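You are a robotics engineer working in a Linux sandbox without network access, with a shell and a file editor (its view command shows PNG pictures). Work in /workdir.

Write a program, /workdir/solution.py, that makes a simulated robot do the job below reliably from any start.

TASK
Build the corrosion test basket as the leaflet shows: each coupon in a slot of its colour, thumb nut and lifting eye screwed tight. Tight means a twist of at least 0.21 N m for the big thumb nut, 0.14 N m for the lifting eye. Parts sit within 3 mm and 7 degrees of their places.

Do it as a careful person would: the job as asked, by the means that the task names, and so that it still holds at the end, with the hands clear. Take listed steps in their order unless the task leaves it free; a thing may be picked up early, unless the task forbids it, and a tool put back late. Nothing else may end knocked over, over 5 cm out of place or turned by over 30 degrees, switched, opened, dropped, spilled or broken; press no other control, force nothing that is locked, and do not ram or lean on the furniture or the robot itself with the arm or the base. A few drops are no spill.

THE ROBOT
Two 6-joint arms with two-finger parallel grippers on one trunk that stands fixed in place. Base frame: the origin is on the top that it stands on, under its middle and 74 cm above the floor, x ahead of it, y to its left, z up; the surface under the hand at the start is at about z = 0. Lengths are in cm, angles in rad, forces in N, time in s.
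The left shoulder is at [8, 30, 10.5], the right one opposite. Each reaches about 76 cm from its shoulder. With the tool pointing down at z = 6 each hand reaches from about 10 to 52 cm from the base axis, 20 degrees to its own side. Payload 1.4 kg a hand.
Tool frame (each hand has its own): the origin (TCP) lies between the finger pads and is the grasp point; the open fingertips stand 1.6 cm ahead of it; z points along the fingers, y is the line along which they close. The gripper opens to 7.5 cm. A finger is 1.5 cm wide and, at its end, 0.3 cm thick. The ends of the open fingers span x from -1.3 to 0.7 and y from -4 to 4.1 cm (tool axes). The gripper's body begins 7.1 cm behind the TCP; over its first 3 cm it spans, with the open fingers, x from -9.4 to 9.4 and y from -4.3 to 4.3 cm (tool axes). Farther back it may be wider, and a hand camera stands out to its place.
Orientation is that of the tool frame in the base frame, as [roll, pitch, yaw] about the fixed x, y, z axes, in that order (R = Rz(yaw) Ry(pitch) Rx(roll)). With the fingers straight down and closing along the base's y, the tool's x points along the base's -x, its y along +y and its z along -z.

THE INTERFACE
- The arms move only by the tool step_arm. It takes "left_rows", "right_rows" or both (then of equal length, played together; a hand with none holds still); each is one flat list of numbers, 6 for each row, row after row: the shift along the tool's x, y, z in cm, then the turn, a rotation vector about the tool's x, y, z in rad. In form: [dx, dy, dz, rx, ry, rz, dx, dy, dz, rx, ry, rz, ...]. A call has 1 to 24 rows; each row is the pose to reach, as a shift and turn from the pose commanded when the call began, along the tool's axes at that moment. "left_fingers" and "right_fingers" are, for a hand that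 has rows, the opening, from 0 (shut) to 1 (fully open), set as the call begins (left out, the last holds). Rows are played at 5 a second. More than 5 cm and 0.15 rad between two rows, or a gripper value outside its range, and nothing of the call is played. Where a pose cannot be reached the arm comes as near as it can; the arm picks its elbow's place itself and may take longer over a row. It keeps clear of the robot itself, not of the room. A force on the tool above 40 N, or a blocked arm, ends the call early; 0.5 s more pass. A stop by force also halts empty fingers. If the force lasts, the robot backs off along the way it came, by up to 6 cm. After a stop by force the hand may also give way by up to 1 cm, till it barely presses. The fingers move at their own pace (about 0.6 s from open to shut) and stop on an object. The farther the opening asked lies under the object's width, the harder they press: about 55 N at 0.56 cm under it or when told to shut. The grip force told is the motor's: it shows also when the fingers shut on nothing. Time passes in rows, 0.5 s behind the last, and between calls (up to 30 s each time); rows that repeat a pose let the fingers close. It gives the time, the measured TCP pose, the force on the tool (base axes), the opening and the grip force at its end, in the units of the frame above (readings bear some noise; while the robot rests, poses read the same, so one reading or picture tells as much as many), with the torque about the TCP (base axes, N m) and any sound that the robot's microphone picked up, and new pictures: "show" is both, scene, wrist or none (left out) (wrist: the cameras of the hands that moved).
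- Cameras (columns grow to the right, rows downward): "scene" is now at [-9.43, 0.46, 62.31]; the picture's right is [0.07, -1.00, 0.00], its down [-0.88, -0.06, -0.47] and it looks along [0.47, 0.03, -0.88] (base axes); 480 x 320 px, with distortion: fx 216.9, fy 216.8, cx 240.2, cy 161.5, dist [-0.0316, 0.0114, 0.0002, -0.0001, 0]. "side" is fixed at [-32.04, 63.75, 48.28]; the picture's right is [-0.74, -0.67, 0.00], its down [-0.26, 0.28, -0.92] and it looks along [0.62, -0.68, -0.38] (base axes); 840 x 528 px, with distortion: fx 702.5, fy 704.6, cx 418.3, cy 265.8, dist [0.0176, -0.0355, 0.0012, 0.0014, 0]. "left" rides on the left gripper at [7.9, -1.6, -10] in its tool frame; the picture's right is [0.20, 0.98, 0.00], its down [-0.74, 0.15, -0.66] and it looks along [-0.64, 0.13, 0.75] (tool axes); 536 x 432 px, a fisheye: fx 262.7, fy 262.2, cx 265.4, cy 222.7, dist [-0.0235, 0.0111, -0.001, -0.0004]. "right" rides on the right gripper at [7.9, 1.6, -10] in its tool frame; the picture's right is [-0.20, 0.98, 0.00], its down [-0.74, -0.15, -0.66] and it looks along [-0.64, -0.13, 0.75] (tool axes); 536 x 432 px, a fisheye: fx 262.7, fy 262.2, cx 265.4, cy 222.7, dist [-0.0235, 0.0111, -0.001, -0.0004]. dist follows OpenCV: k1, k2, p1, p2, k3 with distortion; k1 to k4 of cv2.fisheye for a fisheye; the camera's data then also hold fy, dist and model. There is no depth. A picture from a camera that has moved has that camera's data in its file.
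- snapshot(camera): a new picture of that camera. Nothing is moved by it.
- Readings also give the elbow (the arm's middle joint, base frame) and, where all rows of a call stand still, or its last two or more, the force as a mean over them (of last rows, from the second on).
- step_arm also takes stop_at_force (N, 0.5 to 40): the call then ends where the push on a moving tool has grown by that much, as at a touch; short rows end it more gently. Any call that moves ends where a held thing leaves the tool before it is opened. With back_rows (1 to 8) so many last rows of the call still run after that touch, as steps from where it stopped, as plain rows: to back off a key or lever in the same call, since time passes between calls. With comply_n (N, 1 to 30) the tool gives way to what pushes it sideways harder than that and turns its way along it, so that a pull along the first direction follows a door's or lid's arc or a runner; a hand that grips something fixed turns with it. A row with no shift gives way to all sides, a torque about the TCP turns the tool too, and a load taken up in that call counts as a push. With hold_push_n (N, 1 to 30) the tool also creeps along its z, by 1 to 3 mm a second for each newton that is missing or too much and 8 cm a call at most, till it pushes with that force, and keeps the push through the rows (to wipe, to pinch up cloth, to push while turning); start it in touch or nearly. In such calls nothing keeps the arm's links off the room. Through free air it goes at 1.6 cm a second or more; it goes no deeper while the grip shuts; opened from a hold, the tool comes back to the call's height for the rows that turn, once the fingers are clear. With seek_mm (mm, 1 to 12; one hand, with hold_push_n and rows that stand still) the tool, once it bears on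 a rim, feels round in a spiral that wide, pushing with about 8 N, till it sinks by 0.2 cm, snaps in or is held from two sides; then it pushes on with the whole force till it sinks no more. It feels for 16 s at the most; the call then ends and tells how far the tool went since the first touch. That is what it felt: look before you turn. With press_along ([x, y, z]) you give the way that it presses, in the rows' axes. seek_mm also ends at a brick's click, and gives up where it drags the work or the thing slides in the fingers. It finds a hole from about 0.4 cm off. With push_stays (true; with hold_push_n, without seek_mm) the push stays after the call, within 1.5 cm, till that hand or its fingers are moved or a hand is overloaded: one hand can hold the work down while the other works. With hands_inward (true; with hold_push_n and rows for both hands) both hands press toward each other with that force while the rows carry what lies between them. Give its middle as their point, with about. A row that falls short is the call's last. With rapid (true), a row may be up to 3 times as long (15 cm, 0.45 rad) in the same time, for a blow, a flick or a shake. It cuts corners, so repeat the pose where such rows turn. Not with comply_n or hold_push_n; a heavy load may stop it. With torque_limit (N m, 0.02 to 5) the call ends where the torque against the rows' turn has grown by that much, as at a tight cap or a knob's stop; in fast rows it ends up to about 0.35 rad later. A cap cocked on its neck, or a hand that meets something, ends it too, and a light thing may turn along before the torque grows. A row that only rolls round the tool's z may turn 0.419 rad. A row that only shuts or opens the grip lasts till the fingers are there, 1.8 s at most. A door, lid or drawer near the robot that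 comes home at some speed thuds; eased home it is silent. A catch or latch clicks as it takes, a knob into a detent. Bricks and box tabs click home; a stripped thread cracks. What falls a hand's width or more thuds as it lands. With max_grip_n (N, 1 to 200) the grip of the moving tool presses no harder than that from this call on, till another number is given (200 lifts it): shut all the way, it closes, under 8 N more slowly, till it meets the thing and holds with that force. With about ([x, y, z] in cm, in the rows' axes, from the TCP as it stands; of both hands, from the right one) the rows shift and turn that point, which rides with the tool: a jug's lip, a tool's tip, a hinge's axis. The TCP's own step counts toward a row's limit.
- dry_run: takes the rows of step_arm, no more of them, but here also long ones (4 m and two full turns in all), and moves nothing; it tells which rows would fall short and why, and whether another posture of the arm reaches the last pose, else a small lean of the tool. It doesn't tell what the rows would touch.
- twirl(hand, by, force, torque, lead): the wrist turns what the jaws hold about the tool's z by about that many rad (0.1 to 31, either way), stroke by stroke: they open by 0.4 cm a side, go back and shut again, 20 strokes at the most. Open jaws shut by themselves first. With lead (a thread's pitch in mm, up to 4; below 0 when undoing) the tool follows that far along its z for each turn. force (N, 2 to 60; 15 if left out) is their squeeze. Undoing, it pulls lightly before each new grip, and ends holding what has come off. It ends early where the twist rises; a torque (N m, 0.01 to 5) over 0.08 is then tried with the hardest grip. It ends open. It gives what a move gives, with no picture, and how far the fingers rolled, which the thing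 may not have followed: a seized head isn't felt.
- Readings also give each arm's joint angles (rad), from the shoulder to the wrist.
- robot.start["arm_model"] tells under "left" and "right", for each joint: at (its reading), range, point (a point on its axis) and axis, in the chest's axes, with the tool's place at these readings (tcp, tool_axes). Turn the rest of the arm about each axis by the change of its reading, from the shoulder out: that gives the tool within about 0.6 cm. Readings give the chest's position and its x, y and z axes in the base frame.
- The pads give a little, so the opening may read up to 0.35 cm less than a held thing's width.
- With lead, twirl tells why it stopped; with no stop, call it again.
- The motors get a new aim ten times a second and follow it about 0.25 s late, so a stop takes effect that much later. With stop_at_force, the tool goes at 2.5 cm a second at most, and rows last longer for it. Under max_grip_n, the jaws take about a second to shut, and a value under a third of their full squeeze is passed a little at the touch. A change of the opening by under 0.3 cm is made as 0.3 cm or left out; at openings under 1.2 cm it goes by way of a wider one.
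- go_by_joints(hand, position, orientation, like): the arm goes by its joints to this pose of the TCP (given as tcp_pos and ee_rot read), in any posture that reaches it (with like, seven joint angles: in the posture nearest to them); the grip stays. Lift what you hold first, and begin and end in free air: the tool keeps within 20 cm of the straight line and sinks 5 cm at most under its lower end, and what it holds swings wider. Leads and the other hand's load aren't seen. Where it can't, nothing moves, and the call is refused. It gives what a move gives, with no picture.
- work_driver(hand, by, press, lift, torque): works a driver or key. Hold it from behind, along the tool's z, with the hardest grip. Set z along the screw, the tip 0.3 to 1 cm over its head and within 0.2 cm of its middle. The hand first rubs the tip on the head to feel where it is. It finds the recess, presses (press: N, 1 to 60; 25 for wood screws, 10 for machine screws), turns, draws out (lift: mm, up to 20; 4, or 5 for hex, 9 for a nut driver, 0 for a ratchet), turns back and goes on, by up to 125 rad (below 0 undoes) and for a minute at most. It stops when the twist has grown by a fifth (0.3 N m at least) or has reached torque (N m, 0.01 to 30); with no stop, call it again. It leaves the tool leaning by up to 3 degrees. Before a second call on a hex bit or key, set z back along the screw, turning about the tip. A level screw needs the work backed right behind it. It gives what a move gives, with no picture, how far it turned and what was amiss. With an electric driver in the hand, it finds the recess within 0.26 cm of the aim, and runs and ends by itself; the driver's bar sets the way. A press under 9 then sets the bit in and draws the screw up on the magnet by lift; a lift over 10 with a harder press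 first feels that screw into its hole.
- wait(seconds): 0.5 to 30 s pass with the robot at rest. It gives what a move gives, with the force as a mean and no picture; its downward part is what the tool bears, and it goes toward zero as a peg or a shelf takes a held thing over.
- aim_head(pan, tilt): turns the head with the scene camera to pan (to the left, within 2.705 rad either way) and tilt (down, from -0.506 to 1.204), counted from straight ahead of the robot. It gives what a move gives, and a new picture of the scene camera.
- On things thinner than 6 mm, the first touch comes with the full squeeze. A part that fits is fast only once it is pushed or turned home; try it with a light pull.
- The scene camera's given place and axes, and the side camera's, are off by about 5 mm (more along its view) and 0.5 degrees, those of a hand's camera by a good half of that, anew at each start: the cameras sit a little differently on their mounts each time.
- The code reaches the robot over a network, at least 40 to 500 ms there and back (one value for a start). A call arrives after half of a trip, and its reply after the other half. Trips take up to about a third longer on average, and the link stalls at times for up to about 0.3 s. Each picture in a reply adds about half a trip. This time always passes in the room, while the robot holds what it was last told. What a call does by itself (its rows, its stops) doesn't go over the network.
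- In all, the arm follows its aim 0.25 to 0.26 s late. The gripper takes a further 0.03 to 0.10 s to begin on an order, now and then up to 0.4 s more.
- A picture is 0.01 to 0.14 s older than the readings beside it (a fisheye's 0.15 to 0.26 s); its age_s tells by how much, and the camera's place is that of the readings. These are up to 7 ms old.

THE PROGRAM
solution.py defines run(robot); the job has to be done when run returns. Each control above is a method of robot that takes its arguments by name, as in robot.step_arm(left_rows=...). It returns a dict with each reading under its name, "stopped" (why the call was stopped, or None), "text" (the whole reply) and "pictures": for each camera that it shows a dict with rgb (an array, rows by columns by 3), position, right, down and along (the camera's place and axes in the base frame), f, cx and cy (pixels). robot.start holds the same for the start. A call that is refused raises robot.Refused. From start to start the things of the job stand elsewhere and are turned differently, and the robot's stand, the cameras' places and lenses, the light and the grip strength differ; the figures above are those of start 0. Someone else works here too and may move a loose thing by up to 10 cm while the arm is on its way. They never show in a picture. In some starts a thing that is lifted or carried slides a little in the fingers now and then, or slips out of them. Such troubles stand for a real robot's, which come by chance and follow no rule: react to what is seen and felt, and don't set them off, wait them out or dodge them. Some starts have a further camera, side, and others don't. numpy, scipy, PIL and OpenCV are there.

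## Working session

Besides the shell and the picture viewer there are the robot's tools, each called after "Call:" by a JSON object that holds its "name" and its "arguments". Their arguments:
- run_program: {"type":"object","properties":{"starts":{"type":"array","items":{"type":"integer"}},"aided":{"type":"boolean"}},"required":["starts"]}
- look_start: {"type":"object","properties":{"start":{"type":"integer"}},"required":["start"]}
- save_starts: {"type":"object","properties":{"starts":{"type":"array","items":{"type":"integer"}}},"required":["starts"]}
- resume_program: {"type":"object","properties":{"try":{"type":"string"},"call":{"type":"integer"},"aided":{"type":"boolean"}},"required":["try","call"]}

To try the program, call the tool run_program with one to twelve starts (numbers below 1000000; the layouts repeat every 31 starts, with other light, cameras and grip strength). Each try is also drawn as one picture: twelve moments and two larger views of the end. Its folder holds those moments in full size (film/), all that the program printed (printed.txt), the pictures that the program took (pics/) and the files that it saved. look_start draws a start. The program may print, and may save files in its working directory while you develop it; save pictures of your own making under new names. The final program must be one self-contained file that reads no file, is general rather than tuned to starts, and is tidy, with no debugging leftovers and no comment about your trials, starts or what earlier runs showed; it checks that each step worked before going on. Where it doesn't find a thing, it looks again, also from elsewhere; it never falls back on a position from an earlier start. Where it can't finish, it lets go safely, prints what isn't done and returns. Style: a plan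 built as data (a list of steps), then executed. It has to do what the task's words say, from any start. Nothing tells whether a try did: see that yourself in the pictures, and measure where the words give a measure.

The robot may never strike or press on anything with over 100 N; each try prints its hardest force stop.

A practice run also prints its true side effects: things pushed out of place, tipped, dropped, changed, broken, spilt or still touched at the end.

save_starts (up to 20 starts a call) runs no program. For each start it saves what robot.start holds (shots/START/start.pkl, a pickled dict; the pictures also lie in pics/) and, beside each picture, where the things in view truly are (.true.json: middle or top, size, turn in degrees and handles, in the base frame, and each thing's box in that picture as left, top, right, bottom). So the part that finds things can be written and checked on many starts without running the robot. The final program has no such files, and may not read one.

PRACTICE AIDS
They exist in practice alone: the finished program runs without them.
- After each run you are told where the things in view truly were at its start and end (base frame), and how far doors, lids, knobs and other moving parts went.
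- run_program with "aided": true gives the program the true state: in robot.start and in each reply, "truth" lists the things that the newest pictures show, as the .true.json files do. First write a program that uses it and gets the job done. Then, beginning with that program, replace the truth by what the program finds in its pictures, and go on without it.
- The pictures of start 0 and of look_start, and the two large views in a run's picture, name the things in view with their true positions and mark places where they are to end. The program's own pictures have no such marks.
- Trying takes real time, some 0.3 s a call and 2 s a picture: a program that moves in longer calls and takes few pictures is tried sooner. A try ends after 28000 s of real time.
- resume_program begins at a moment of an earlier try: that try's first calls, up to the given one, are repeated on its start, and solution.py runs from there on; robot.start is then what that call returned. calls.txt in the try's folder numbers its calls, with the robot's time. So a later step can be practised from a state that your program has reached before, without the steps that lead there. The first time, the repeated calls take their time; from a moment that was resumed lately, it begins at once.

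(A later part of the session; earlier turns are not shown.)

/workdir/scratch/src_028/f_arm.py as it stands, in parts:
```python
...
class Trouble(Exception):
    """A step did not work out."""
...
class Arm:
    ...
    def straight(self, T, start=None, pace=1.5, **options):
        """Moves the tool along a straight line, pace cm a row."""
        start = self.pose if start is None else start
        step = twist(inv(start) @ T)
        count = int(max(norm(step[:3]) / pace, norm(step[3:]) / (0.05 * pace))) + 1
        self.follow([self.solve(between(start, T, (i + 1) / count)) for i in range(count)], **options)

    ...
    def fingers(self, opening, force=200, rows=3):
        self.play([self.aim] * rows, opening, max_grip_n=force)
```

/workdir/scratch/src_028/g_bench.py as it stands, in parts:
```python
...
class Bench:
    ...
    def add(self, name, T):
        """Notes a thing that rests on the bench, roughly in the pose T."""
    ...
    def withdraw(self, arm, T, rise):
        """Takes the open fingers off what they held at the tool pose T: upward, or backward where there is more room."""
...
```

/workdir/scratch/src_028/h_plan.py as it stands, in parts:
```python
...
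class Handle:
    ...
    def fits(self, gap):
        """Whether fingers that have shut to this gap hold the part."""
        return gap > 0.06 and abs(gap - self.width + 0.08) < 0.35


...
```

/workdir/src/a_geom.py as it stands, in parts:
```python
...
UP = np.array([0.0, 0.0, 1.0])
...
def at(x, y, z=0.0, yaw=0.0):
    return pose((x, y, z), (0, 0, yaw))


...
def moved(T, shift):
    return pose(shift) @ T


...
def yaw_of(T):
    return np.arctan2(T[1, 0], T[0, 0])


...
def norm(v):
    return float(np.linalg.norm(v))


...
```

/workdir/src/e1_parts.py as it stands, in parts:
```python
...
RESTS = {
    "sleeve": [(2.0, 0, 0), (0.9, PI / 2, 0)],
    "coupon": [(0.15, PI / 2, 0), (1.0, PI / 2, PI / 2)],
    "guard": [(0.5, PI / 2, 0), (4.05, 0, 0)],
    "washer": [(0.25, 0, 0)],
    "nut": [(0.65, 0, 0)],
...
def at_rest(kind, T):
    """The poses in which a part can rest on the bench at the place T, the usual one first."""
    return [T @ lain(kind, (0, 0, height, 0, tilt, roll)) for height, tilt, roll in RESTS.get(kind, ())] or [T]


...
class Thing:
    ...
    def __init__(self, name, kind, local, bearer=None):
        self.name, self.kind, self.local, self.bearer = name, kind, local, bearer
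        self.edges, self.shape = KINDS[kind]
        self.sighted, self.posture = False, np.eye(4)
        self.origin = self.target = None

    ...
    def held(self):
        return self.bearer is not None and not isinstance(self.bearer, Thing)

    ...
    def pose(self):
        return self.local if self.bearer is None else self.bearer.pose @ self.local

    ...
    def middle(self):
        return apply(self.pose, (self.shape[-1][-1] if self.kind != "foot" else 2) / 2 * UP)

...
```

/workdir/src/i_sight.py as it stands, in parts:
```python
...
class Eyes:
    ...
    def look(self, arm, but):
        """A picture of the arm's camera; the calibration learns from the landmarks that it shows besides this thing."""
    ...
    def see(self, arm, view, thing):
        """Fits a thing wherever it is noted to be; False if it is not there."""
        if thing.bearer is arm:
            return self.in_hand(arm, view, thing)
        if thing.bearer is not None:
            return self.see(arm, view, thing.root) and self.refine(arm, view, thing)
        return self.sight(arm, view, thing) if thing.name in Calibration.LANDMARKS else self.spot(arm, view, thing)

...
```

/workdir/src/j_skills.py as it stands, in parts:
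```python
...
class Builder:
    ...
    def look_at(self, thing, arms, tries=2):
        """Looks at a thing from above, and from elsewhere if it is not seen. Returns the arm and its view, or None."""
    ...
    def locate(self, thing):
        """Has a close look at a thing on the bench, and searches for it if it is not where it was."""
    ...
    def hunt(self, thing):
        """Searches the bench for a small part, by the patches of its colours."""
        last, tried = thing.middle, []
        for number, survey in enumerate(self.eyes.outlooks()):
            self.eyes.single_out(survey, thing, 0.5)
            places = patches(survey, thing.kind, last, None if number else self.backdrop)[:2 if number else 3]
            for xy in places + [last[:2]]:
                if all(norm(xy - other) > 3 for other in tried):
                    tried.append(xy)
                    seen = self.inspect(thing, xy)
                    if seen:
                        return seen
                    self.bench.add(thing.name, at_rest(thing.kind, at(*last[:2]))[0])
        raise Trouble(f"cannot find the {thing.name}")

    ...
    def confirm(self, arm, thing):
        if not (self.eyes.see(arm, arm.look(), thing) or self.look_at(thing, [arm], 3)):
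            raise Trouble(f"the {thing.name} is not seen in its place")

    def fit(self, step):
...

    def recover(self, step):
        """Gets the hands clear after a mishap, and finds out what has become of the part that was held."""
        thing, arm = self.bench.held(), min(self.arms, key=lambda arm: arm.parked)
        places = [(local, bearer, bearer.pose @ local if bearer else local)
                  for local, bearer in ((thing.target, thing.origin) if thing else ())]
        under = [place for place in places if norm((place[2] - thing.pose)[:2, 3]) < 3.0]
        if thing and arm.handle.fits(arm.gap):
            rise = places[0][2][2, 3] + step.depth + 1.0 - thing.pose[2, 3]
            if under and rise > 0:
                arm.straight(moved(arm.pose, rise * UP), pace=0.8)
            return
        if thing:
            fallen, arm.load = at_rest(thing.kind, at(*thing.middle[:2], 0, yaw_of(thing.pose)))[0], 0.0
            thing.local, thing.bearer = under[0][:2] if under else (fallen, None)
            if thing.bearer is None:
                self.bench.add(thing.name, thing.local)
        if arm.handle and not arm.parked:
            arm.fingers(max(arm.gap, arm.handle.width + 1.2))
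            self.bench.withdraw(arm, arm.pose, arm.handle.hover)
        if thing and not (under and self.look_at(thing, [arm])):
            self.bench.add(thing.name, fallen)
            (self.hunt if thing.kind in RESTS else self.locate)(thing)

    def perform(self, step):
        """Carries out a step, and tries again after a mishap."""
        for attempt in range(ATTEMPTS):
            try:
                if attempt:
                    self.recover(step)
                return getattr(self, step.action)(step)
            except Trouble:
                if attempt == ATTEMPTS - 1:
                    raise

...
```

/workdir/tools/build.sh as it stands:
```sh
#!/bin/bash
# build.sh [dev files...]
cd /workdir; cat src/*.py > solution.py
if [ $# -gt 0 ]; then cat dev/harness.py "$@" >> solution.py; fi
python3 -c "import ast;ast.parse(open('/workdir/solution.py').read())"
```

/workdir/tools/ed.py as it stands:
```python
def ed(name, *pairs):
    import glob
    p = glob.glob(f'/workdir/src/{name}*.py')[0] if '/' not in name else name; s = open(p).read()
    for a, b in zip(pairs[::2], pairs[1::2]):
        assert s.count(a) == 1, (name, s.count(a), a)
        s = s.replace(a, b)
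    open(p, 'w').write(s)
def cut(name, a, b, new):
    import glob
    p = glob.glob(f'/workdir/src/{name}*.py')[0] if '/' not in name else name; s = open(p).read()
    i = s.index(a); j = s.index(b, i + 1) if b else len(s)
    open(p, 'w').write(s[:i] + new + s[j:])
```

View /workdir/scratch/a.png

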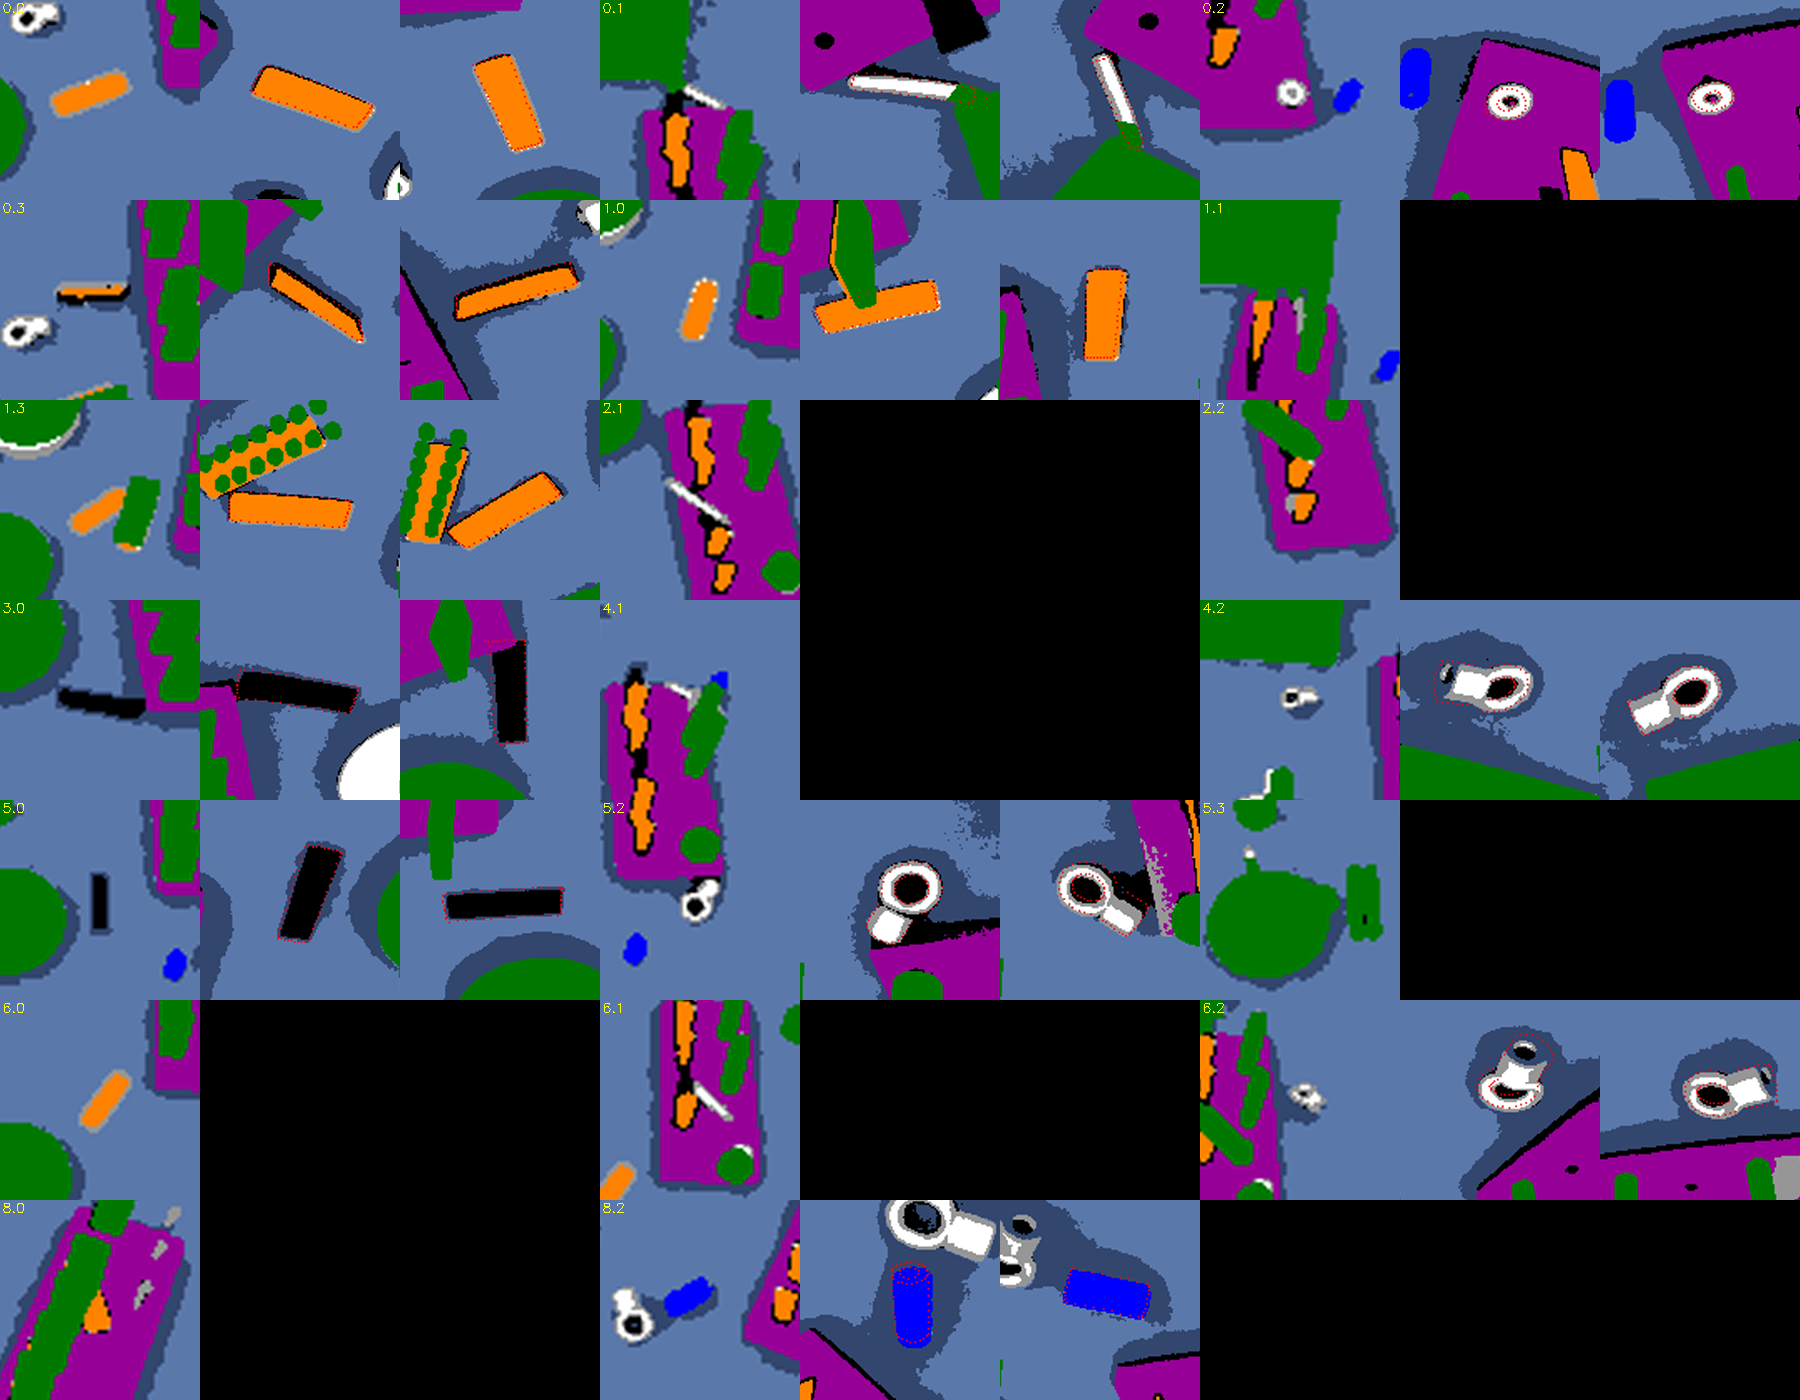

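```bash
cd /workdir && PYTHONPATH=tools python3 - <<'E'
from ed import *
ed('e1','''        self.sighted, self.posture = False, np.eye(4)
''','''        self.sighted, self.posture, self.mishaps = False, np.eye(4), 0
''')
ed('j_','''        """Searches the bench for a small part, by the patches of its colours."""
        last, tried = thing.middle, []
''','''        """Searches the bench for a small part, by the patches of its colours. If that is in vain, its note stays."""
        noted, last, tried = (thing.local, thing.bearer, thing.posture), thing.middle, []
''','''                    self.bench.add(thing.name, at_rest(thing.kind, at(*last[:2]))[0])
''','''                    thing.local, thing.bearer, thing.posture = noted
''','''        if not (self.eyes.see(arm, arm.look(), thing) or self.look_at(thing, [arm], 3)):
            raise Trouble(f"the {thing.name} is not seen in its place")
''','''        """Makes sure that the thing is in its place; every other time that it is not seen there, searches for it."""
        if not (self.eyes.see(arm, arm.look(), thing) or self.look_at(thing, [arm], 3)):
            thing.mishaps += 1
            if thing.kind in RESTS and thing.mishaps % 2 == 0:
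                self.hunt(thing)
            raise Trouble(f"the {thing.name} is not seen in its place")
''')
cut('j_','    def recover(','    def perform(','''    def recover(self, step):
        """Gets the hands clear after a mishap, and finds out what has become of the part that was held."""
        thing, arm = self.bench.held(), min(self.arms, key=lambda arm: arm.parked)
        places = [(local, bearer, bearer.pose @ local if bearer else local)
                  for local, bearer in ((thing.target, thing.origin) if thing else ())]
        under = [place for place in places if norm((place[2] - thing.pose)[:2, 3]) < 3.0]
        if thing and arm.handle.fits(arm.gap):
            rise = places[0][2][2, 3] + step.depth + 1.0 - thing.pose[2, 3]
            if under and rise > 0:
                arm.straight(moved(arm.pose, rise * UP), pace=0.8)
            return
        if thing:
            fallen, arm.load = at_rest(thing.kind, at(*thing.middle[:2], 0, yaw_of(thing.pose)))[0], 0.0
            thing.local, thing.bearer = under[0][:2] if under else (fallen, None)
            thing.mishaps += 1
            if thing.bearer is None:
                self.bench.add(thing.name, thing.local)
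        if arm.handle and not arm.parked:
            arm.fingers(max(arm.gap, arm.handle.width + 1.2))
            self.bench.withdraw(arm, arm.pose, arm.handle.hover)
        if thing and thing.kind in RESTS:
            if not (under and (thing.bearer is None or thing.mishaps % 2) and self.look_at(thing, [arm])):
                self.hunt(thing)
        elif thing and not (under and self.look_at(thing, [arm])):
            self.locate(self.bench.add(thing.name, fallen))

''')
E
tools/build.sh dev/trace.py dev/r1.py
```

```text
(no output)
```

Call:
{"name": "run_program", "arguments": {"starts": [63,91,80,65,66,67,68,70,71,72,74,75], "aided": true}}

```text
start 63: the program ran to its end; ended at 873 s after 456 calls; force stops 0; side effects: none; picture: runs/029_start63/film.png
truly, at the start (base frame, cm): basket foot middle [21.1, 18.2, 7.4], turned -76.0 degrees; slotted carrier middle [41.5, 16.2, 1.8], turned -55.0 degrees; keeper disc middle [47.9, 35.9, 1.2], turned 127.0 degrees; copper coupon middle [25.0, -3.8, 3.9], turned -101.0 degrees; brass coupon middle [41.5, -6.9, 3.9], turned -101.0 degrees; steel coupon middle [33.2, -5.3, 3.9], turned -101.0 degrees; copper coupon middle [37.3, -6.1, 3.9], turned -101.0 degrees; brass coupon middle [29.1, -4.6, 3.9], turned -101.0 degrees; steel coupon middle [45.6, -7.7, 3.9], turned -101.0 degrees; guard rod middle [36.2, -12.2, 4.5], turned -101.0 degrees; guard rod middle [40.3, -13.0, 4.5], turned -101.0 degrees; guard rod middle [44.4, -13.8, 4.5], turned -101.0 degrees; spacer sleeve middle [37.0, -21.5, 2.0], turned -148.0 degrees; thick washer middle [23.8, -9.9, 3.1], turned -101.0 degrees; big thumb nut middle [38.9, -29.8, 0.7], turned -137.0 degrees; lifting eye middle [9.9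, -0.6, 0.8], turned 122.0 degrees
truly, at the end (base frame, cm): basket foot middle [13.9, -9.2, 7.4], turned -109.0 degrees; slotted carrier middle [13.8, -9.3, 3.4], turned -109.0 degrees; keeper disc middle [13.9, -9.2, 10.4], turned 11.0 degrees; copper coupon middle [12.9, -12.7, 5.5], turned -109.0 degrees; brass coupon middle [11.5, -6.5, 5.5], turned -49.0 degrees; steel coupon middle [17.3, -8.6, 5.5], turned -169.0 degrees; copper coupon middle [15.0, -5.8, 5.5], turned -109.0 degrees; brass coupon middle [16.2, -12.0, 5.5], turned 130.0 degrees; steel coupon middle [10.3, -9.9, 5.5], turned -169.0 degrees; guard rod middle [18.2, -10.7, 6.1], turned 176.0 degrees; guard rod middle [12.9, -4.7, 6.1], turned -94.0 degrees; guard rod middle [10.4, -12.2, 6.1], turned 176.0 degrees; spacer sleeve middle [13.9, -9.2, 7.2], turned 178.0 degrees; thick washer middle [13.9, -9.2, 11.8], turned -109.0 degrees; big thumb nut middle [13.9, -9.2, 12.7], turned -138.0 degrees; lifting eye middle [13.9, -9.2, 16.5], turned 12.0 degrees
FAIL screw eye Trouble('no hand can turn the eye')
t 873.2 calls 456

start 91: the program ran to its end; ended at 1196 s after 572 calls; force stops 0; side effects: none; picture: runs/029_start91/film.png
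truly, at the start (base frame, cm): basket foot middle [36.6, 10.3, 7.4], turned -120.0 degrees; slotted carrier middle [14.9, 13.4, 1.8], turned -128.0 degrees; keeper disc middle [34.9, 28.2, 1.2], turned 132.0 degrees; copper coupon middle [23.1, -13.7, 3.9], turned -74.0 degrees; brass coupon middle [39.2, -9.0, 3.9], turned -74.0 degrees; steel coupon middle [31.1, -11.4, 3.9], turned -74.0 degrees; copper coupon middle [35.2, -10.2, 3.9], turned -74.0 degrees; brass coupon middle [27.1, -12.5, 3.9], turned -74.0 degrees; steel coupon middle [43.3, -7.9, 3.9], turned -74.0 degrees; guard rod middle [36.9, -16.2, 4.5], turned -74.0 degrees; guard rod middle [40.9, -15.0, 4.5], turned -74.0 degrees; guard rod middle [45.0, -13.9, 4.5], turned -74.0 degrees; spacer sleeve middle [49.2, 3.6, 2.0], turned 158.0 degrees; thick washer middle [24.8, -19.6, 3.1], turned -74.0 degrees; big thumb nut middle [54.1, -15.4, 0.7], turned -30.0 degrees; lifting eye middle [6.5, -6.7, 0.8], turned -168.0 degrees
truly, at the end (base frame, cm): basket foot middle [27.4, 10.3, 7.4], turned -121.0 degrees; slotted carrier middle [27.5, 10.3, 3.4], turned -121.0 degrees; keeper disc middle [27.4, 10.3, 10.4], turned -2.0 degrees; copper coupon middle [25.6, 7.2, 5.5], turned -121.0 degrees; brass coupon middle [25.8, 13.4, 5.5], turned -61.0 degrees; steel coupon middle [31.0, 10.2, 5.5], turned -1.0 degrees; copper coupon middle [29.3, 13.3, 5.5], turned -121.0 degrees; brass coupon middle [29.2, 7.1, 5.5], turned -61.0 degrees; steel coupon middle [23.9, 10.5, 5.5], turned -1.0 degrees; guard rod middle [31.4, 7.9, 6.1], turned -46.0 degrees; guard rod middle [27.6, 14.8, 6.1], turned -151.0 degrees; guard rod middle [23.4, 8.1, 6.1], turned -31.0 degrees; spacer sleeve middle [27.5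, 10.3, 7.2], turned -172.0 degrees; thick washer middle [27.4, 10.3, 11.8], turned -151.0 degrees; big thumb nut middle [27.4, 10.3, 12.7], turned -27.0 degrees; lifting eye middle [27.4, 10.3, 16.0], turned 18.0 degrees
ALL IN PLACE
t 1195.1 calls 572

start 80: the program ran to its end; ended at 203 s after 76 calls; force stops 0; side effects: basket carrier is still touched; picture: runs/029_start80/film.png
truly, at the start (base frame, cm): basket foot middle [14.4, 4.9, 7.4], turned -147.0 degrees; slotted carrier middle [22.4, 29.1, 1.8], turned 115.0 degrees; keeper disc middle [38.0, 28.8, 1.2], turned 168.0 degrees; copper coupon middle [20.5, -11.2, 3.9], turned -85.0 degrees; brass coupon middle [37.2, -9.8, 3.9], turned -85.0 degrees; steel coupon middle [28.9, -10.5, 3.9], turned -85.0 degrees; copper coupon middle [33.0, -10.2, 3.9], turned -85.0 degrees; brass coupon middle [24.7, -10.9, 3.9], turned -85.0 degrees; steel coupon middle [41.4, -9.5, 3.9], turned -85.0 degrees; guard rod middle [33.6, -16.3, 4.5], turned -85.0 degrees; guard rod middle [37.8, -16.0, 4.5], turned -85.0 degrees; guard rod middle [41.9, -15.6, 4.5], turned -85.0 degrees; spacer sleeve middle [14.1, -6.9, 2.0], turned -74.0 degrees; thick washer middle [21.0, -17.4, 3.1], turned -85.0 degrees; big thumb nut middle [27.0, 3.5, 0.7], turned 55.0 degrees; lifting eye middle [36.1, -1.4, 0.8], turned -128.0 degrees
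truly, at the end (base frame, cm): basket foot middle [12.1, 5.8, 7.4], turned -132.0 degrees; slotted carrier middle [25.2, 13.3, 21.2], turned -74.0 degrees; keeper disc middle [38.0, 28.8, 1.2], turned 168.0 degrees; copper coupon middle [20.5, -11.2, 3.9], turned -85.0 degrees; brass coupon middle [37.2, -9.8, 3.9], turned -85.0 degrees; steel coupon middle [28.9, -10.5, 3.9], turned -85.0 degrees; copper coupon middle [33.0, -10.2, 3.9], turned -85.0 degrees; brass coupon middle [24.7, -10.9, 3.9], turned -85.0 degrees; steel coupon middle [41.4, -9.5, 3.9], turned -85.0 degrees; guard rod middle [33.6, -16.3, 4.5], turned -85.0 degrees; guard rod middle [37.8, -16.0, 4.5], turned -85.0 degrees; guard rod middle [41.9, -15.6, 4.5], turned -85.0 degrees; spacer sleeve middle [14.1, -6.9, 2.0], turned -74.0 degrees; thick washer middle [21.0, -17.4, 3.1], turned -85.0 degrees; big thumb nut middle [27.0, 3.5, 0.7], turned 55.0 degrees; lifting eye middle [36.1, -1.4, 0.8], turned -128.0 degrees
FAIL fit carrier Trouble('the right arm was stopped: out of reach')
t 202.3 calls 76

start 65: the simulator could not run this start; take another

start 66: the program ran to its end; ended at 1662 s after 853 calls; force stops 0; side effects: none; picture: runs/029_start66/film.png
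truly, at the start (base frame, cm): basket foot middle [22.8, -2.5, 7.4], turned 101.0 degrees; slotted carrier middle [10.5, 14.7, 1.8], turned -101.0 degrees; keeper disc middle [35.5, 18.8, 1.2], turned -167.0 degrees; copper coupon middle [26.1, -18.5, 3.9], turned -93.0 degrees; brass coupon middle [42.9, -19.4, 3.9], turned -93.0 degrees; steel coupon middle [34.5, -19.0, 3.9], turned -93.0 degrees; copper coupon middle [38.7, -19.2, 3.9], turned -93.0 degrees; brass coupon middle [30.3, -18.7, 3.9], turned -93.0 degrees; steel coupon middle [47.1, -19.6, 3.9], turned -93.0 degrees; guard rod middle [38.3, -25.4, 4.5], turned -93.0 degrees; guard rod middle [42.5, -25.6, 4.5], turned -93.0 degrees; guard rod middle [46.7, -25.8, 4.5], turned -93.0 degrees; spacer sleeve middle [49.0, -31.1, 2.0], turned -115.0 degrees; thick washer middle [25.7, -24.7, 3.1], turned -93.0 degrees; big thumb nut middle [17.2, -24.9, 0.7], turned -39.0 degrees; lifting eye middle [43.1, -6.8, 0.8], turned 171.0 degrees
truly, at the end (base frame, cm): basket foot middle [24.8, 0.6, 7.4], turned 51.0 degrees; slotted carrier middle [24.8, 0.6, 3.4], turned 51.0 degrees; keeper disc middle [24.8, 0.6, 10.4], turned 51.0 degrees; copper coupon middle [27.0, 3.4, 5.5], turned -129.0 degrees; brass coupon middle [26.1, -2.7, 5.5], turned -68.0 degrees; steel coupon middle [21.3, 1.1, 5.5], turned -8.0 degrees; copper coupon middle [22.6, -2.2, 5.5], turned -129.0 degrees; brass coupon middle [23.5, 4.0, 5.5], turned -69.0 degrees; steel coupon middle [28.3, 0.1, 5.5], turned 171.0 degrees; guard rod middle [21.2, 3.4, 6.1], turned -38.0 degrees; guard rod middle [24.1, -3.9, 6.1], turned 97.0 degrees; guard rod middle [29.1, 2.3, 6.1], turned -38.0 degrees; spacer sleeve middle [24.8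, 0.6, 7.2], turned -99.0 degrees; thick washer middle [24.7, 0.6, 11.8], turned -39.0 degrees; big thumb nut middle [24.8, 0.6, 12.7], turned 166.0 degrees; lifting eye middle [24.8, 0.6, 16.0], turned -5.0 degrees
ALL IN PLACE
t 1661.3 calls 853

start 67: the program ran to its end; ended at 1345 s after 691 calls; force stops 0; side effects: none; picture: runs/029_start67/film.png
truly, at the start (base frame, cm): basket foot middle [22.0, 9.7, 7.4], turned 177.0 degrees; slotted carrier middle [23.8, 29.4, 1.8], turned 120.0 degrees; keeper disc middle [43.3, 32.2, 1.2], turned -77.0 degrees; copper coupon middle [27.7, -8.2, 3.9], turned -90.0 degrees; brass coupon middle [44.5, -8.1, 3.9], turned -90.0 degrees; steel coupon middle [36.1, -8.2, 3.9], turned -90.0 degrees; copper coupon middle [40.3, -8.2, 3.9], turned -90.0 degrees; brass coupon middle [31.9, -8.2, 3.9], turned -90.0 degrees; steel coupon middle [48.7, -8.1, 3.9], turned -90.0 degrees; guard rod middle [40.3, -14.4, 4.5], turned -90.0 degrees; guard rod middle [44.5, -14.3, 4.5], turned -90.0 degrees; guard rod middle [48.7, -14.3, 4.5], turned -90.0 degrees; spacer sleeve middle [16.9, -7.2, 2.0], turned -116.0 degrees; thick washer middle [27.7, -14.4, 3.1], turned -90.0 degrees; big thumb nut middle [36.3, 11.4, 0.7], turned 60.0 degrees; lifting eye middle [18.8, -12.8, 0.8], turned -1.0 degrees
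truly, at the end (base frame, cm): basket foot middle [18.4, 2.2, 7.4], turned -165.0 degrees; slotted carrier middle [18.4, 2.1, 3.4], turned -164.0 degrees; keeper disc middle [18.4, 2.2, 10.4], turned -165.0 degrees; copper coupon middle [15.0, 1.2, 5.5], turned -165.0 degrees; brass coupon middle [19.5, 5.6, 5.5], turned -104.0 degrees; steel coupon middle [20.9, -0.5, 5.5], turned 136.0 degrees; copper coupon middle [22.0, 3.0, 5.5], turned -164.0 degrees; brass coupon middle [17.5, -1.4, 5.5], turned -104.0 degrees; steel coupon middle [16.0, 4.8, 5.5], turned -44.0 degrees; guard rod middle [19.7, -2.3, 6.1], turned 105.0 degrees; guard rod middle [21.7, 5.4, 6.1], turned -134.0 degrees; guard rod middle [14.0, 3.3, 6.1], turned -14.0 degrees; spacer sleeve middle [18.4, 2.1, 7.2], turned 94.0 degrees; thick washer middle [18.4, 2.2, 11.8], turned 135.0 degrees; big thumb nut middle [18.4, 2.2, 12.7], turned -116.0 degrees; lifting eye middle [18.4, 2.2, 16.0], turned -161.0 degrees
ALL IN PLACE
t 1344.4 calls 691

start 68: the program ran to its end; ended at 1202 s after 643 calls; force stops 0; side effects: none; picture: runs/029_start68/film.png
truly, at the start (base frame, cm): basket foot middle [11.6, 11.1, 7.4], turned -179.0 degrees; slotted carrier middle [22.5, 27.3, 1.8], turned -85.0 degrees; keeper disc middle [39.5, 24.0, 1.2], turned 73.0 degrees; copper coupon middle [24.3, -6.3, 3.9], turned -93.0 degrees; brass coupon middle [41.1, -7.0, 3.9], turned -93.0 degrees; steel coupon middle [32.7, -6.7, 3.9], turned -93.0 degrees; copper coupon middle [36.9, -6.8, 3.9], turned -93.0 degrees; brass coupon middle [28.5, -6.5, 3.9], turned -93.0 degrees; steel coupon middle [45.3, -7.2, 3.9], turned -93.0 degrees; guard rod middle [36.6, -13.0,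 4.5], turned -93.0 degrees; guard rod middle [40.8, -13.2, 4.5], turned -93.0 degrees; guard rod middle [45.0, -13.4, 4.5], turned -93.0 degrees; spacer sleeve middle [21.5, 0.3, 2.0], turned 26.0 degrees; thick washer middle [24.0, -12.5, 3.1], turned -93.0 degrees; big thumb nut middle [44.6, 12.0, 0.7], turned -178.0 degrees; lifting eye middle [44.7, -24.2, 0.8], turned -5.0 degrees
truly, at the end (base frame, cm): basket foot middle [17.2, 7.8, 7.4], turned -167.0 degrees; slotted carrier middle [17.2, 7.7, 3.4], turned -168.0 degrees; keeper disc middle [17.3, 7.7, 10.4], turned -48.0 degrees; copper coupon middle [13.7, 6.9, 5.5], turned -168.0 degrees; brass coupon middle [18.5, 11.1, 5.5], turned -108.0 degrees; steel coupon middle [19.8, 5.2, 5.5], turned -48.0 degrees; copper coupon middle [20.7, 8.7, 5.5], turned -168.0 degrees; brass coupon middle [15.9, 4.3, 5.5], turned -108.0 degrees; steel coupon middle [14.8, 10.4, 5.5], turned -48.0 degrees; guard rod middle [18.2, 3.3, 6.1], turned 102.0 degrees; guard rod middle [20.6, 10.8, 6.1], turned 177.0 degrees; guard rod middle [12.8, 9.1, 6.1], turned -48.0 degrees; spacer sleeve middle [17.2, 7.8, 7.2], turned -23.0 degrees; thick washer middle [17.3, 7.7, 11.8], turned 177.0 degrees; big thumb nut middle [17.2, 7.8, 12.7], turned 18.0 degrees; lifting eye middle [17.2, 7.8, 16.0], turned -153.0 degrees
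steel coupon at [-1.95  3.12  2.  ] tilt 176
t 1201.9 calls 643

start 70: the program ran to its end; ended at 1045 s after 450 calls; force stops 0; side effects: none; picture: runs/029_start70/film.png
truly, at the start (base frame, cm): basket foot middle [25.6, 16.1, 7.4], turned -91.0 degrees; slotted carrier middle [25.1, 32.1, 1.8], turned 70.0 degrees; keeper disc middle [41.4, 5.4, 1.2], turned 77.0 degrees; copper coupon middle [15.8, -7.3, 3.9], turned -114.0 degrees; brass coupon middle [31.1, -14.1, 3.9], turned -114.0 degrees; steel coupon middle [23.5, -10.7, 3.9], turned -114.0 degrees; copper coupon middle [27.3, -12.4, 3.9], turned -114.0 degrees; brass coupon middle [19.6, -9.0, 3.9], turned -114.0 degrees; steel coupon middle [35.0, -15.8, 3.9], turned -114.0 degrees; guard rod middle [24.8, -18.1, 4.5], turned -114.0 degrees; guard rod middle [28.6, -19.8, 4.5], turned -114.0 degrees; guard rod middle [32.5, -21.5, 4.5], turned -114.0 degrees; spacer sleeve middle [27.6, 0.3, 2.0], turned -85.0 degrees; thick washer middle [13.3, -13.0, 3.1], turned -114.0 degrees; big thumb nut middle [39.1, 28.3, 0.7], turned 166.0 degrees; lifting eye middle [16.5, 5.4, 0.8], turned -70.0 degrees
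truly, at the end (base frame, cm): basket foot middle [37.4, 17.9, 7.4], turned -75.0 degrees; slotted carrier middle [37.4, 17.9, 3.4], turned -76.0 degrees; keeper disc middle [41.4, 5.4, 1.2], turned 77.0 degrees; copper coupon middle [38.1, 14.4, 5.5], turned -76.0 degrees; brass coupon middle [31.1, -14.1, 3.9], turned -114.0 degrees; steel coupon middle [23.5, -10.7, 3.9], turned -114.0 degrees; copper coupon middle [27.3, -12.4, 3.9], turned -114.0 degrees; brass coupon middle [40.9, 17.0, 5.5], turned -16.0 degrees; steel coupon middle [35.0, -15.8, 3.9], turned -114.0 degrees; guard rod middle [24.8, -18.1, 4.5], turned -114.0 degrees; guard rod middle [28.6, -19.8, 4.5], turned -114.0 degrees; guard rod middle [32.5, -21.5, 4.5], turned -114.0 degrees; spacer sleeve middle [37.4, 17.9, 7.2], turned -23.0 degrees; thick washer middle [13.3, -13.0, 3.1], turned -114.0 degrees; big thumb nut middle [39.1, 28.3, 0.7], turned 166.0 degrees; lifting eye middle [16.5, 5.4, 0.8], turned -70.0 degrees
FAIL fit coupon 2 Trouble('cannot find the coupon 2')
t 1044.2 calls 450

start 71: the program ran to its end; ended at 1445 s after 719 calls; force stops 0; side effects: none; picture: runs/029_start71/film.png
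truly, at the start (base frame, cm): basket foot middle [33.9, 2.0, 7.4], turned 85.0 degrees; slotted carrier middle [14.5, 13.7, 1.8], turned -170.0 degrees; keeper disc middle [34.6, 20.6, 1.2], turned -94.0 degrees; copper coupon middle [18.8, -12.5, 3.9], turned -90.0 degrees; brass coupon middle [35.6, -12.6, 3.9], turned -90.0 degrees; steel coupon middle [27.2, -12.6, 3.9], turned -90.0 degrees; copper coupon middle [31.4, -12.6, 3.9], turned -90.0 degrees; brass coupon middle [23.0, -12.5, 3.9], turned -90.0 degrees; steel coupon middle [39.8, -12.7, 3.9], turned -90.0 degrees; guard rod middle [31.3, -18.8, 4.5], turned -90.0 degrees; guard rod middle [35.5, -18.8, 4.5], turned -90.0 degrees; guard rod middle [39.7, -18.9, 4.5], turned -90.0 degrees; spacer sleeve middle [44.1, -25.9, 2.0], turned -62.0 degrees; thick washer middle [18.7, -18.7, 3.1], turned -90.0 degrees; big thumb nut middle [28.6, -29.1, 0.7], turned 87.0 degrees; lifting eye middle [1.4, -9.4, 0.8], turned -137.0 degrees
truly, at the end (base frame, cm): basket foot middle [30.3, 5.6, 7.4], turned -51.0 degrees; slotted carrier middle [30.3, 5.5, 3.4], turned -52.0 degrees; keeper disc middle [30.2, 5.5, 10.4], turned -172.0 degrees; copper coupon middle [32.5, 2.7, 5.5], turned -52.0 degrees; brass coupon middle [26.7, 4.9, 5.5], turned -172.0 degrees; steel coupon middle [31.8, 8.8, 5.5], turned -112.0 degrees; copper coupon middle [28.1, 8.4, 5.5], turned -52.0 degrees; brass coupon middle [33.9, 5.8, 5.5], turned -172.0 degrees; steel coupon middle [29.1, 2.1, 5.5], turned -112.0 degrees; guard rod middle [34.0, 8.3, 6.1], turned -124.0 degrees; guard rod middle [26.1, 7.3, 6.1], turned -91.0 degrees; guard rod middle [30.9, 0.9, 6.1], turned -132.0 degrees; spacer sleeve middle [30.3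, 5.6, 7.2], turned 171.0 degrees; thick washer middle [30.2, 5.5, 11.8], turned -142.0 degrees; big thumb nut middle [30.3, 5.6, 12.7], turned -1.0 degrees; lifting eye middle [30.3, 5.6, 16.0], turned 128.0 degrees
FAIL screw eye Trouble('no hand can turn the eye')
t 1445.3 calls 719

start 72: the program ran to its end; ended at 1006 s after 525 calls; force stops 0; side effects: none; picture: runs/029_start72/film.png
truly, at the start (base frame, cm): basket foot middle [28.6, 21.0, 7.4], turned -97.0 degrees; slotted carrier middle [24.8, 38.2, 1.8], turned 125.0 degrees; keeper disc middle [43.7, 25.1, 1.2], turned -6.0 degrees; copper coupon middle [21.0, 3.7, 3.9], turned -108.0 degrees; brass coupon middle [37.0, -1.6, 3.9], turned -108.0 degrees; steel coupon middle [29.0, 1.0, 3.9], turned -108.0 degrees; copper coupon middle [33.0, -0.3, 3.9], turned -108.0 degrees; brass coupon middle [25.0, 2.3, 3.9], turned -108.0 degrees; steel coupon middle [40.9, -3.0, 3.9], turned -108.0 degrees; guard rod middle [31.0, -6.2, 4.5], turned -108.0 degrees; guard rod middle [35.0, -7.5, 4.5], turned -108.0 degrees; guard rod middle [39.0, -8.9, 4.5], turned -108.0 degrees; spacer sleeve middle [15.1, 15.3, 2.0], turned -111.0 degrees; thick washer middle [19.1, -2.2, 3.1], turned -108.0 degrees; big thumb nut middle [15.0, 11.7, 0.7], turned -177.0 degrees; lifting eye middle [50.9, -13.3, 0.8], turned 15.0 degrees
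truly, at the end (base frame, cm): basket foot middle [28.9, 21.1, 7.4], turned -102.0 degrees; slotted carrier middle [28.9, 21.1, 3.4], turned -103.0 degrees; keeper disc middle [28.9, 21.1, 10.4], turned 17.0 degrees; copper coupon middle [28.0, 17.6, 5.5], turned -103.0 degrees; brass coupon middle [26.3, 23.5, 5.5], turned -43.0 degrees; steel coupon middle [32.5, 22.0, 5.5], turned 17.0 degrees; copper coupon middle [29.6, 24.7, 5.5], turned 77.0 degrees; brass coupon middle [31.5, 18.5, 5.5], turned -43.0 degrees; steel coupon middle [25.5, 20.0, 5.5], turned 17.0 degrees; guard rod middle [33.5, 20.1, 6.1], turned -118.0 degrees; guard rod middle [27.6, 25.5, 6.1], turned 167.0 degrees; guard rod middle [25.9, 17.7, 6.1], turned -102.0 degrees; spacer sleeve middle [29.0, 21.1, 7.2], turned -110.0 degrees; big thumb nut middle [28.9, 21.1, 12.7], turned 78.0 degrees; lifting eye middle [28.9, 21.1, 16.0], turned 122.0 degrees; temperature probe middle [26.3, 61.5, 8.3], turned -90.0 degrees
ALL IN PLACE
t 1006.1 calls 525

start 74: the program ran to its end; ended at 1189 s after 569 calls; force stops 0; side effects: none; picture: runs/029_start74/film.png
truly, at the start (base frame, cm): basket foot middle [22.6, -7.3, 7.4], turned -151.0 degrees; slotted carrier middle [13.2, 12.5, 1.8], turned 73.0 degrees; keeper disc middle [37.4, 9.8, 1.2], turned -154.0 degrees; copper coupon middle [24.3, -27.5, 3.9], turned -90.0 degrees; brass coupon middle [41.1, -27.5, 3.9], turned -90.0 degrees; steel coupon middle [32.7, -27.5, 3.9], turned -90.0 degrees; copper coupon middle [36.9, -27.5, 3.9], turned -90.0 degrees; brass coupon middle [28.5, -27.5, 3.9], turned -90.0 degrees; steel coupon middle [45.3, -27.5, 3.9], turned -90.0 degrees; guard rod middle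 [36.9, -33.7, 4.5], turned -90.0 degrees; guard rod middle [41.1, -33.7, 4.5], turned -90.0 degrees; guard rod middle [45.3, -33.7, 4.5], turned -90.0 degrees; spacer sleeve middle [32.0, -38.3, 2.0], turned 25.0 degrees; thick washer middle [24.3, -33.7, 3.1], turned -90.0 degrees; big thumb nut middle [34.6, -4.1, 0.7], turned -4.0 degrees; lifting eye middle [9.8, -13.7, 0.8], turned -70.0 degrees
truly, at the end (base frame, cm): basket foot middle [22.5, -7.5, 7.4], turned -155.0 degrees; slotted carrier middle [22.6, -7.5, 3.4], turned -155.0 degrees; keeper disc middle [22.6, -7.5, 10.4], turned 85.0 degrees; copper coupon middle [19.3, -9.0, 5.5], turned -154.0 degrees; brass coupon middle [22.9, -4.0, 5.5], turned -95.0 degrees; steel coupon middle [25.5, -9.5, 5.5], turned 145.0 degrees; copper coupon middle [25.9, -6.0, 5.5], turned -154.0 degrees; brass coupon middle [22.1, -11.1, 5.5], turned -95.0 degrees; steel coupon middle [19.5, -5.6, 5.5], turned 145.0 degrees; guard rod middle [24.5, -11.7, 6.1], turned 115.0 degrees; guard rod middle [25.2, -3.7, 6.1], turned -124.0 degrees; guard rod middle [18.0, -7.2, 6.1], turned 26.0 degrees; spacer sleeve middle [22.6, -7.5, 7.2], turned 36.0 degrees; thick washer middle [22.6, -7.5, 11.8], turned -125.0 degrees; big thumb nut middle [22.5, -7.5, 12.7], turned -55.0 degrees; lifting eye middle [22.5, -7.5, 16.0], turned -24.0 degrees
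ALL IN PLACE
t 1189.1 calls 569

start 75: the program ran to its end; ended at 1167 s after 588 calls; force stops 0; side effects: none; picture: runs/029_start75/film.png
truly, at the start (base frame, cm): basket foot middle [22.7, -3.2, 7.4], turned 96.0 degrees; slotted carrier middle [19.7, 16.9, 1.8], turned 48.0 degrees; keeper disc middle [43.3, 26.8, 1.2], turned 59.0 degrees; copper coupon middle [24.7, -18.3, 3.9], turned -101.0 degrees; brass coupon middle [41.3, -21.4, 3.9], turned -101.0 degrees; steel coupon middle [33.0, -19.9, 3.9], turned -101.0 degrees; copper coupon middle [37.1, -20.6, 3.9], turned -101.0 degrees; brass coupon middle [28.9, -19.1, 3.9], turned -101.0 degrees; steel coupon middle [45.4, -22.2, 3.9], turned -101.0 degrees; guard rod middle [36.0, -26.7, 4.5], turned -101.0 degrees; guard rod middle [40.1, -27.5, 4.5], turned -101.0 degrees; guard rod middle [44.3, -28.3, 4.5], turned -101.0 degrees; spacer sleeve middle [37.7, -13.1, 2.0], turned 169.0 degrees; thick washer middle [23.6, -24.4, 3.1], turned -101.0 degrees; big thumb nut middle [15.2, -18.0, 0.7], turned -34.0 degrees; lifting eye middle [38.0, 4.2, 0.8], turned -133.0 degrees
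truly, at the end (base frame, cm): basket foot middle [22.9, -3.1, 7.4], turned 92.0 degrees; slotted carrier middle [23.0, -3.0, 3.4], turned 92.0 degrees; keeper disc middle [22.9, -3.1, 10.4], turned 92.0 degrees; copper coupon middle [22.7, 0.5, 5.5], turned -88.0 degrees; brass coupon middle [26.1, -4.9, 5.5], turned 152.0 degrees; steel coupon middle [20.0, -5.0, 5.5], turned -148.0 degrees; copper coupon middle [23.0, -6.6, 5.5], turned -88.0 degrees; brass coupon middle [19.8, -1.3, 5.5], turned -28.0 degrees; steel coupon middle [26.1, -1.1, 5.5], turned -148.0 degrees; guard rod middle [18.4, -3.2, 6.1], turned 122.0 degrees; guard rod middle [25.5, -6.9, 6.1], turned 92.0 degrees; guard rod middle [25.1, 1.0, 6.1], turned 3.0 degrees; spacer sleeve middle [23.0, -3.1, 7.2], turned -84.0 degrees; thick washer middle [23.0, -3.1, 11.8], turned -163.0 degrees; big thumb nut middle [22.9, -3.1, 12.7], turned 179.0 degrees; lifting eye middle [22.9, -3.1, 16.0], turned -175.0 degrees
ALL IN PLACE
t 1167.2 calls 588
```

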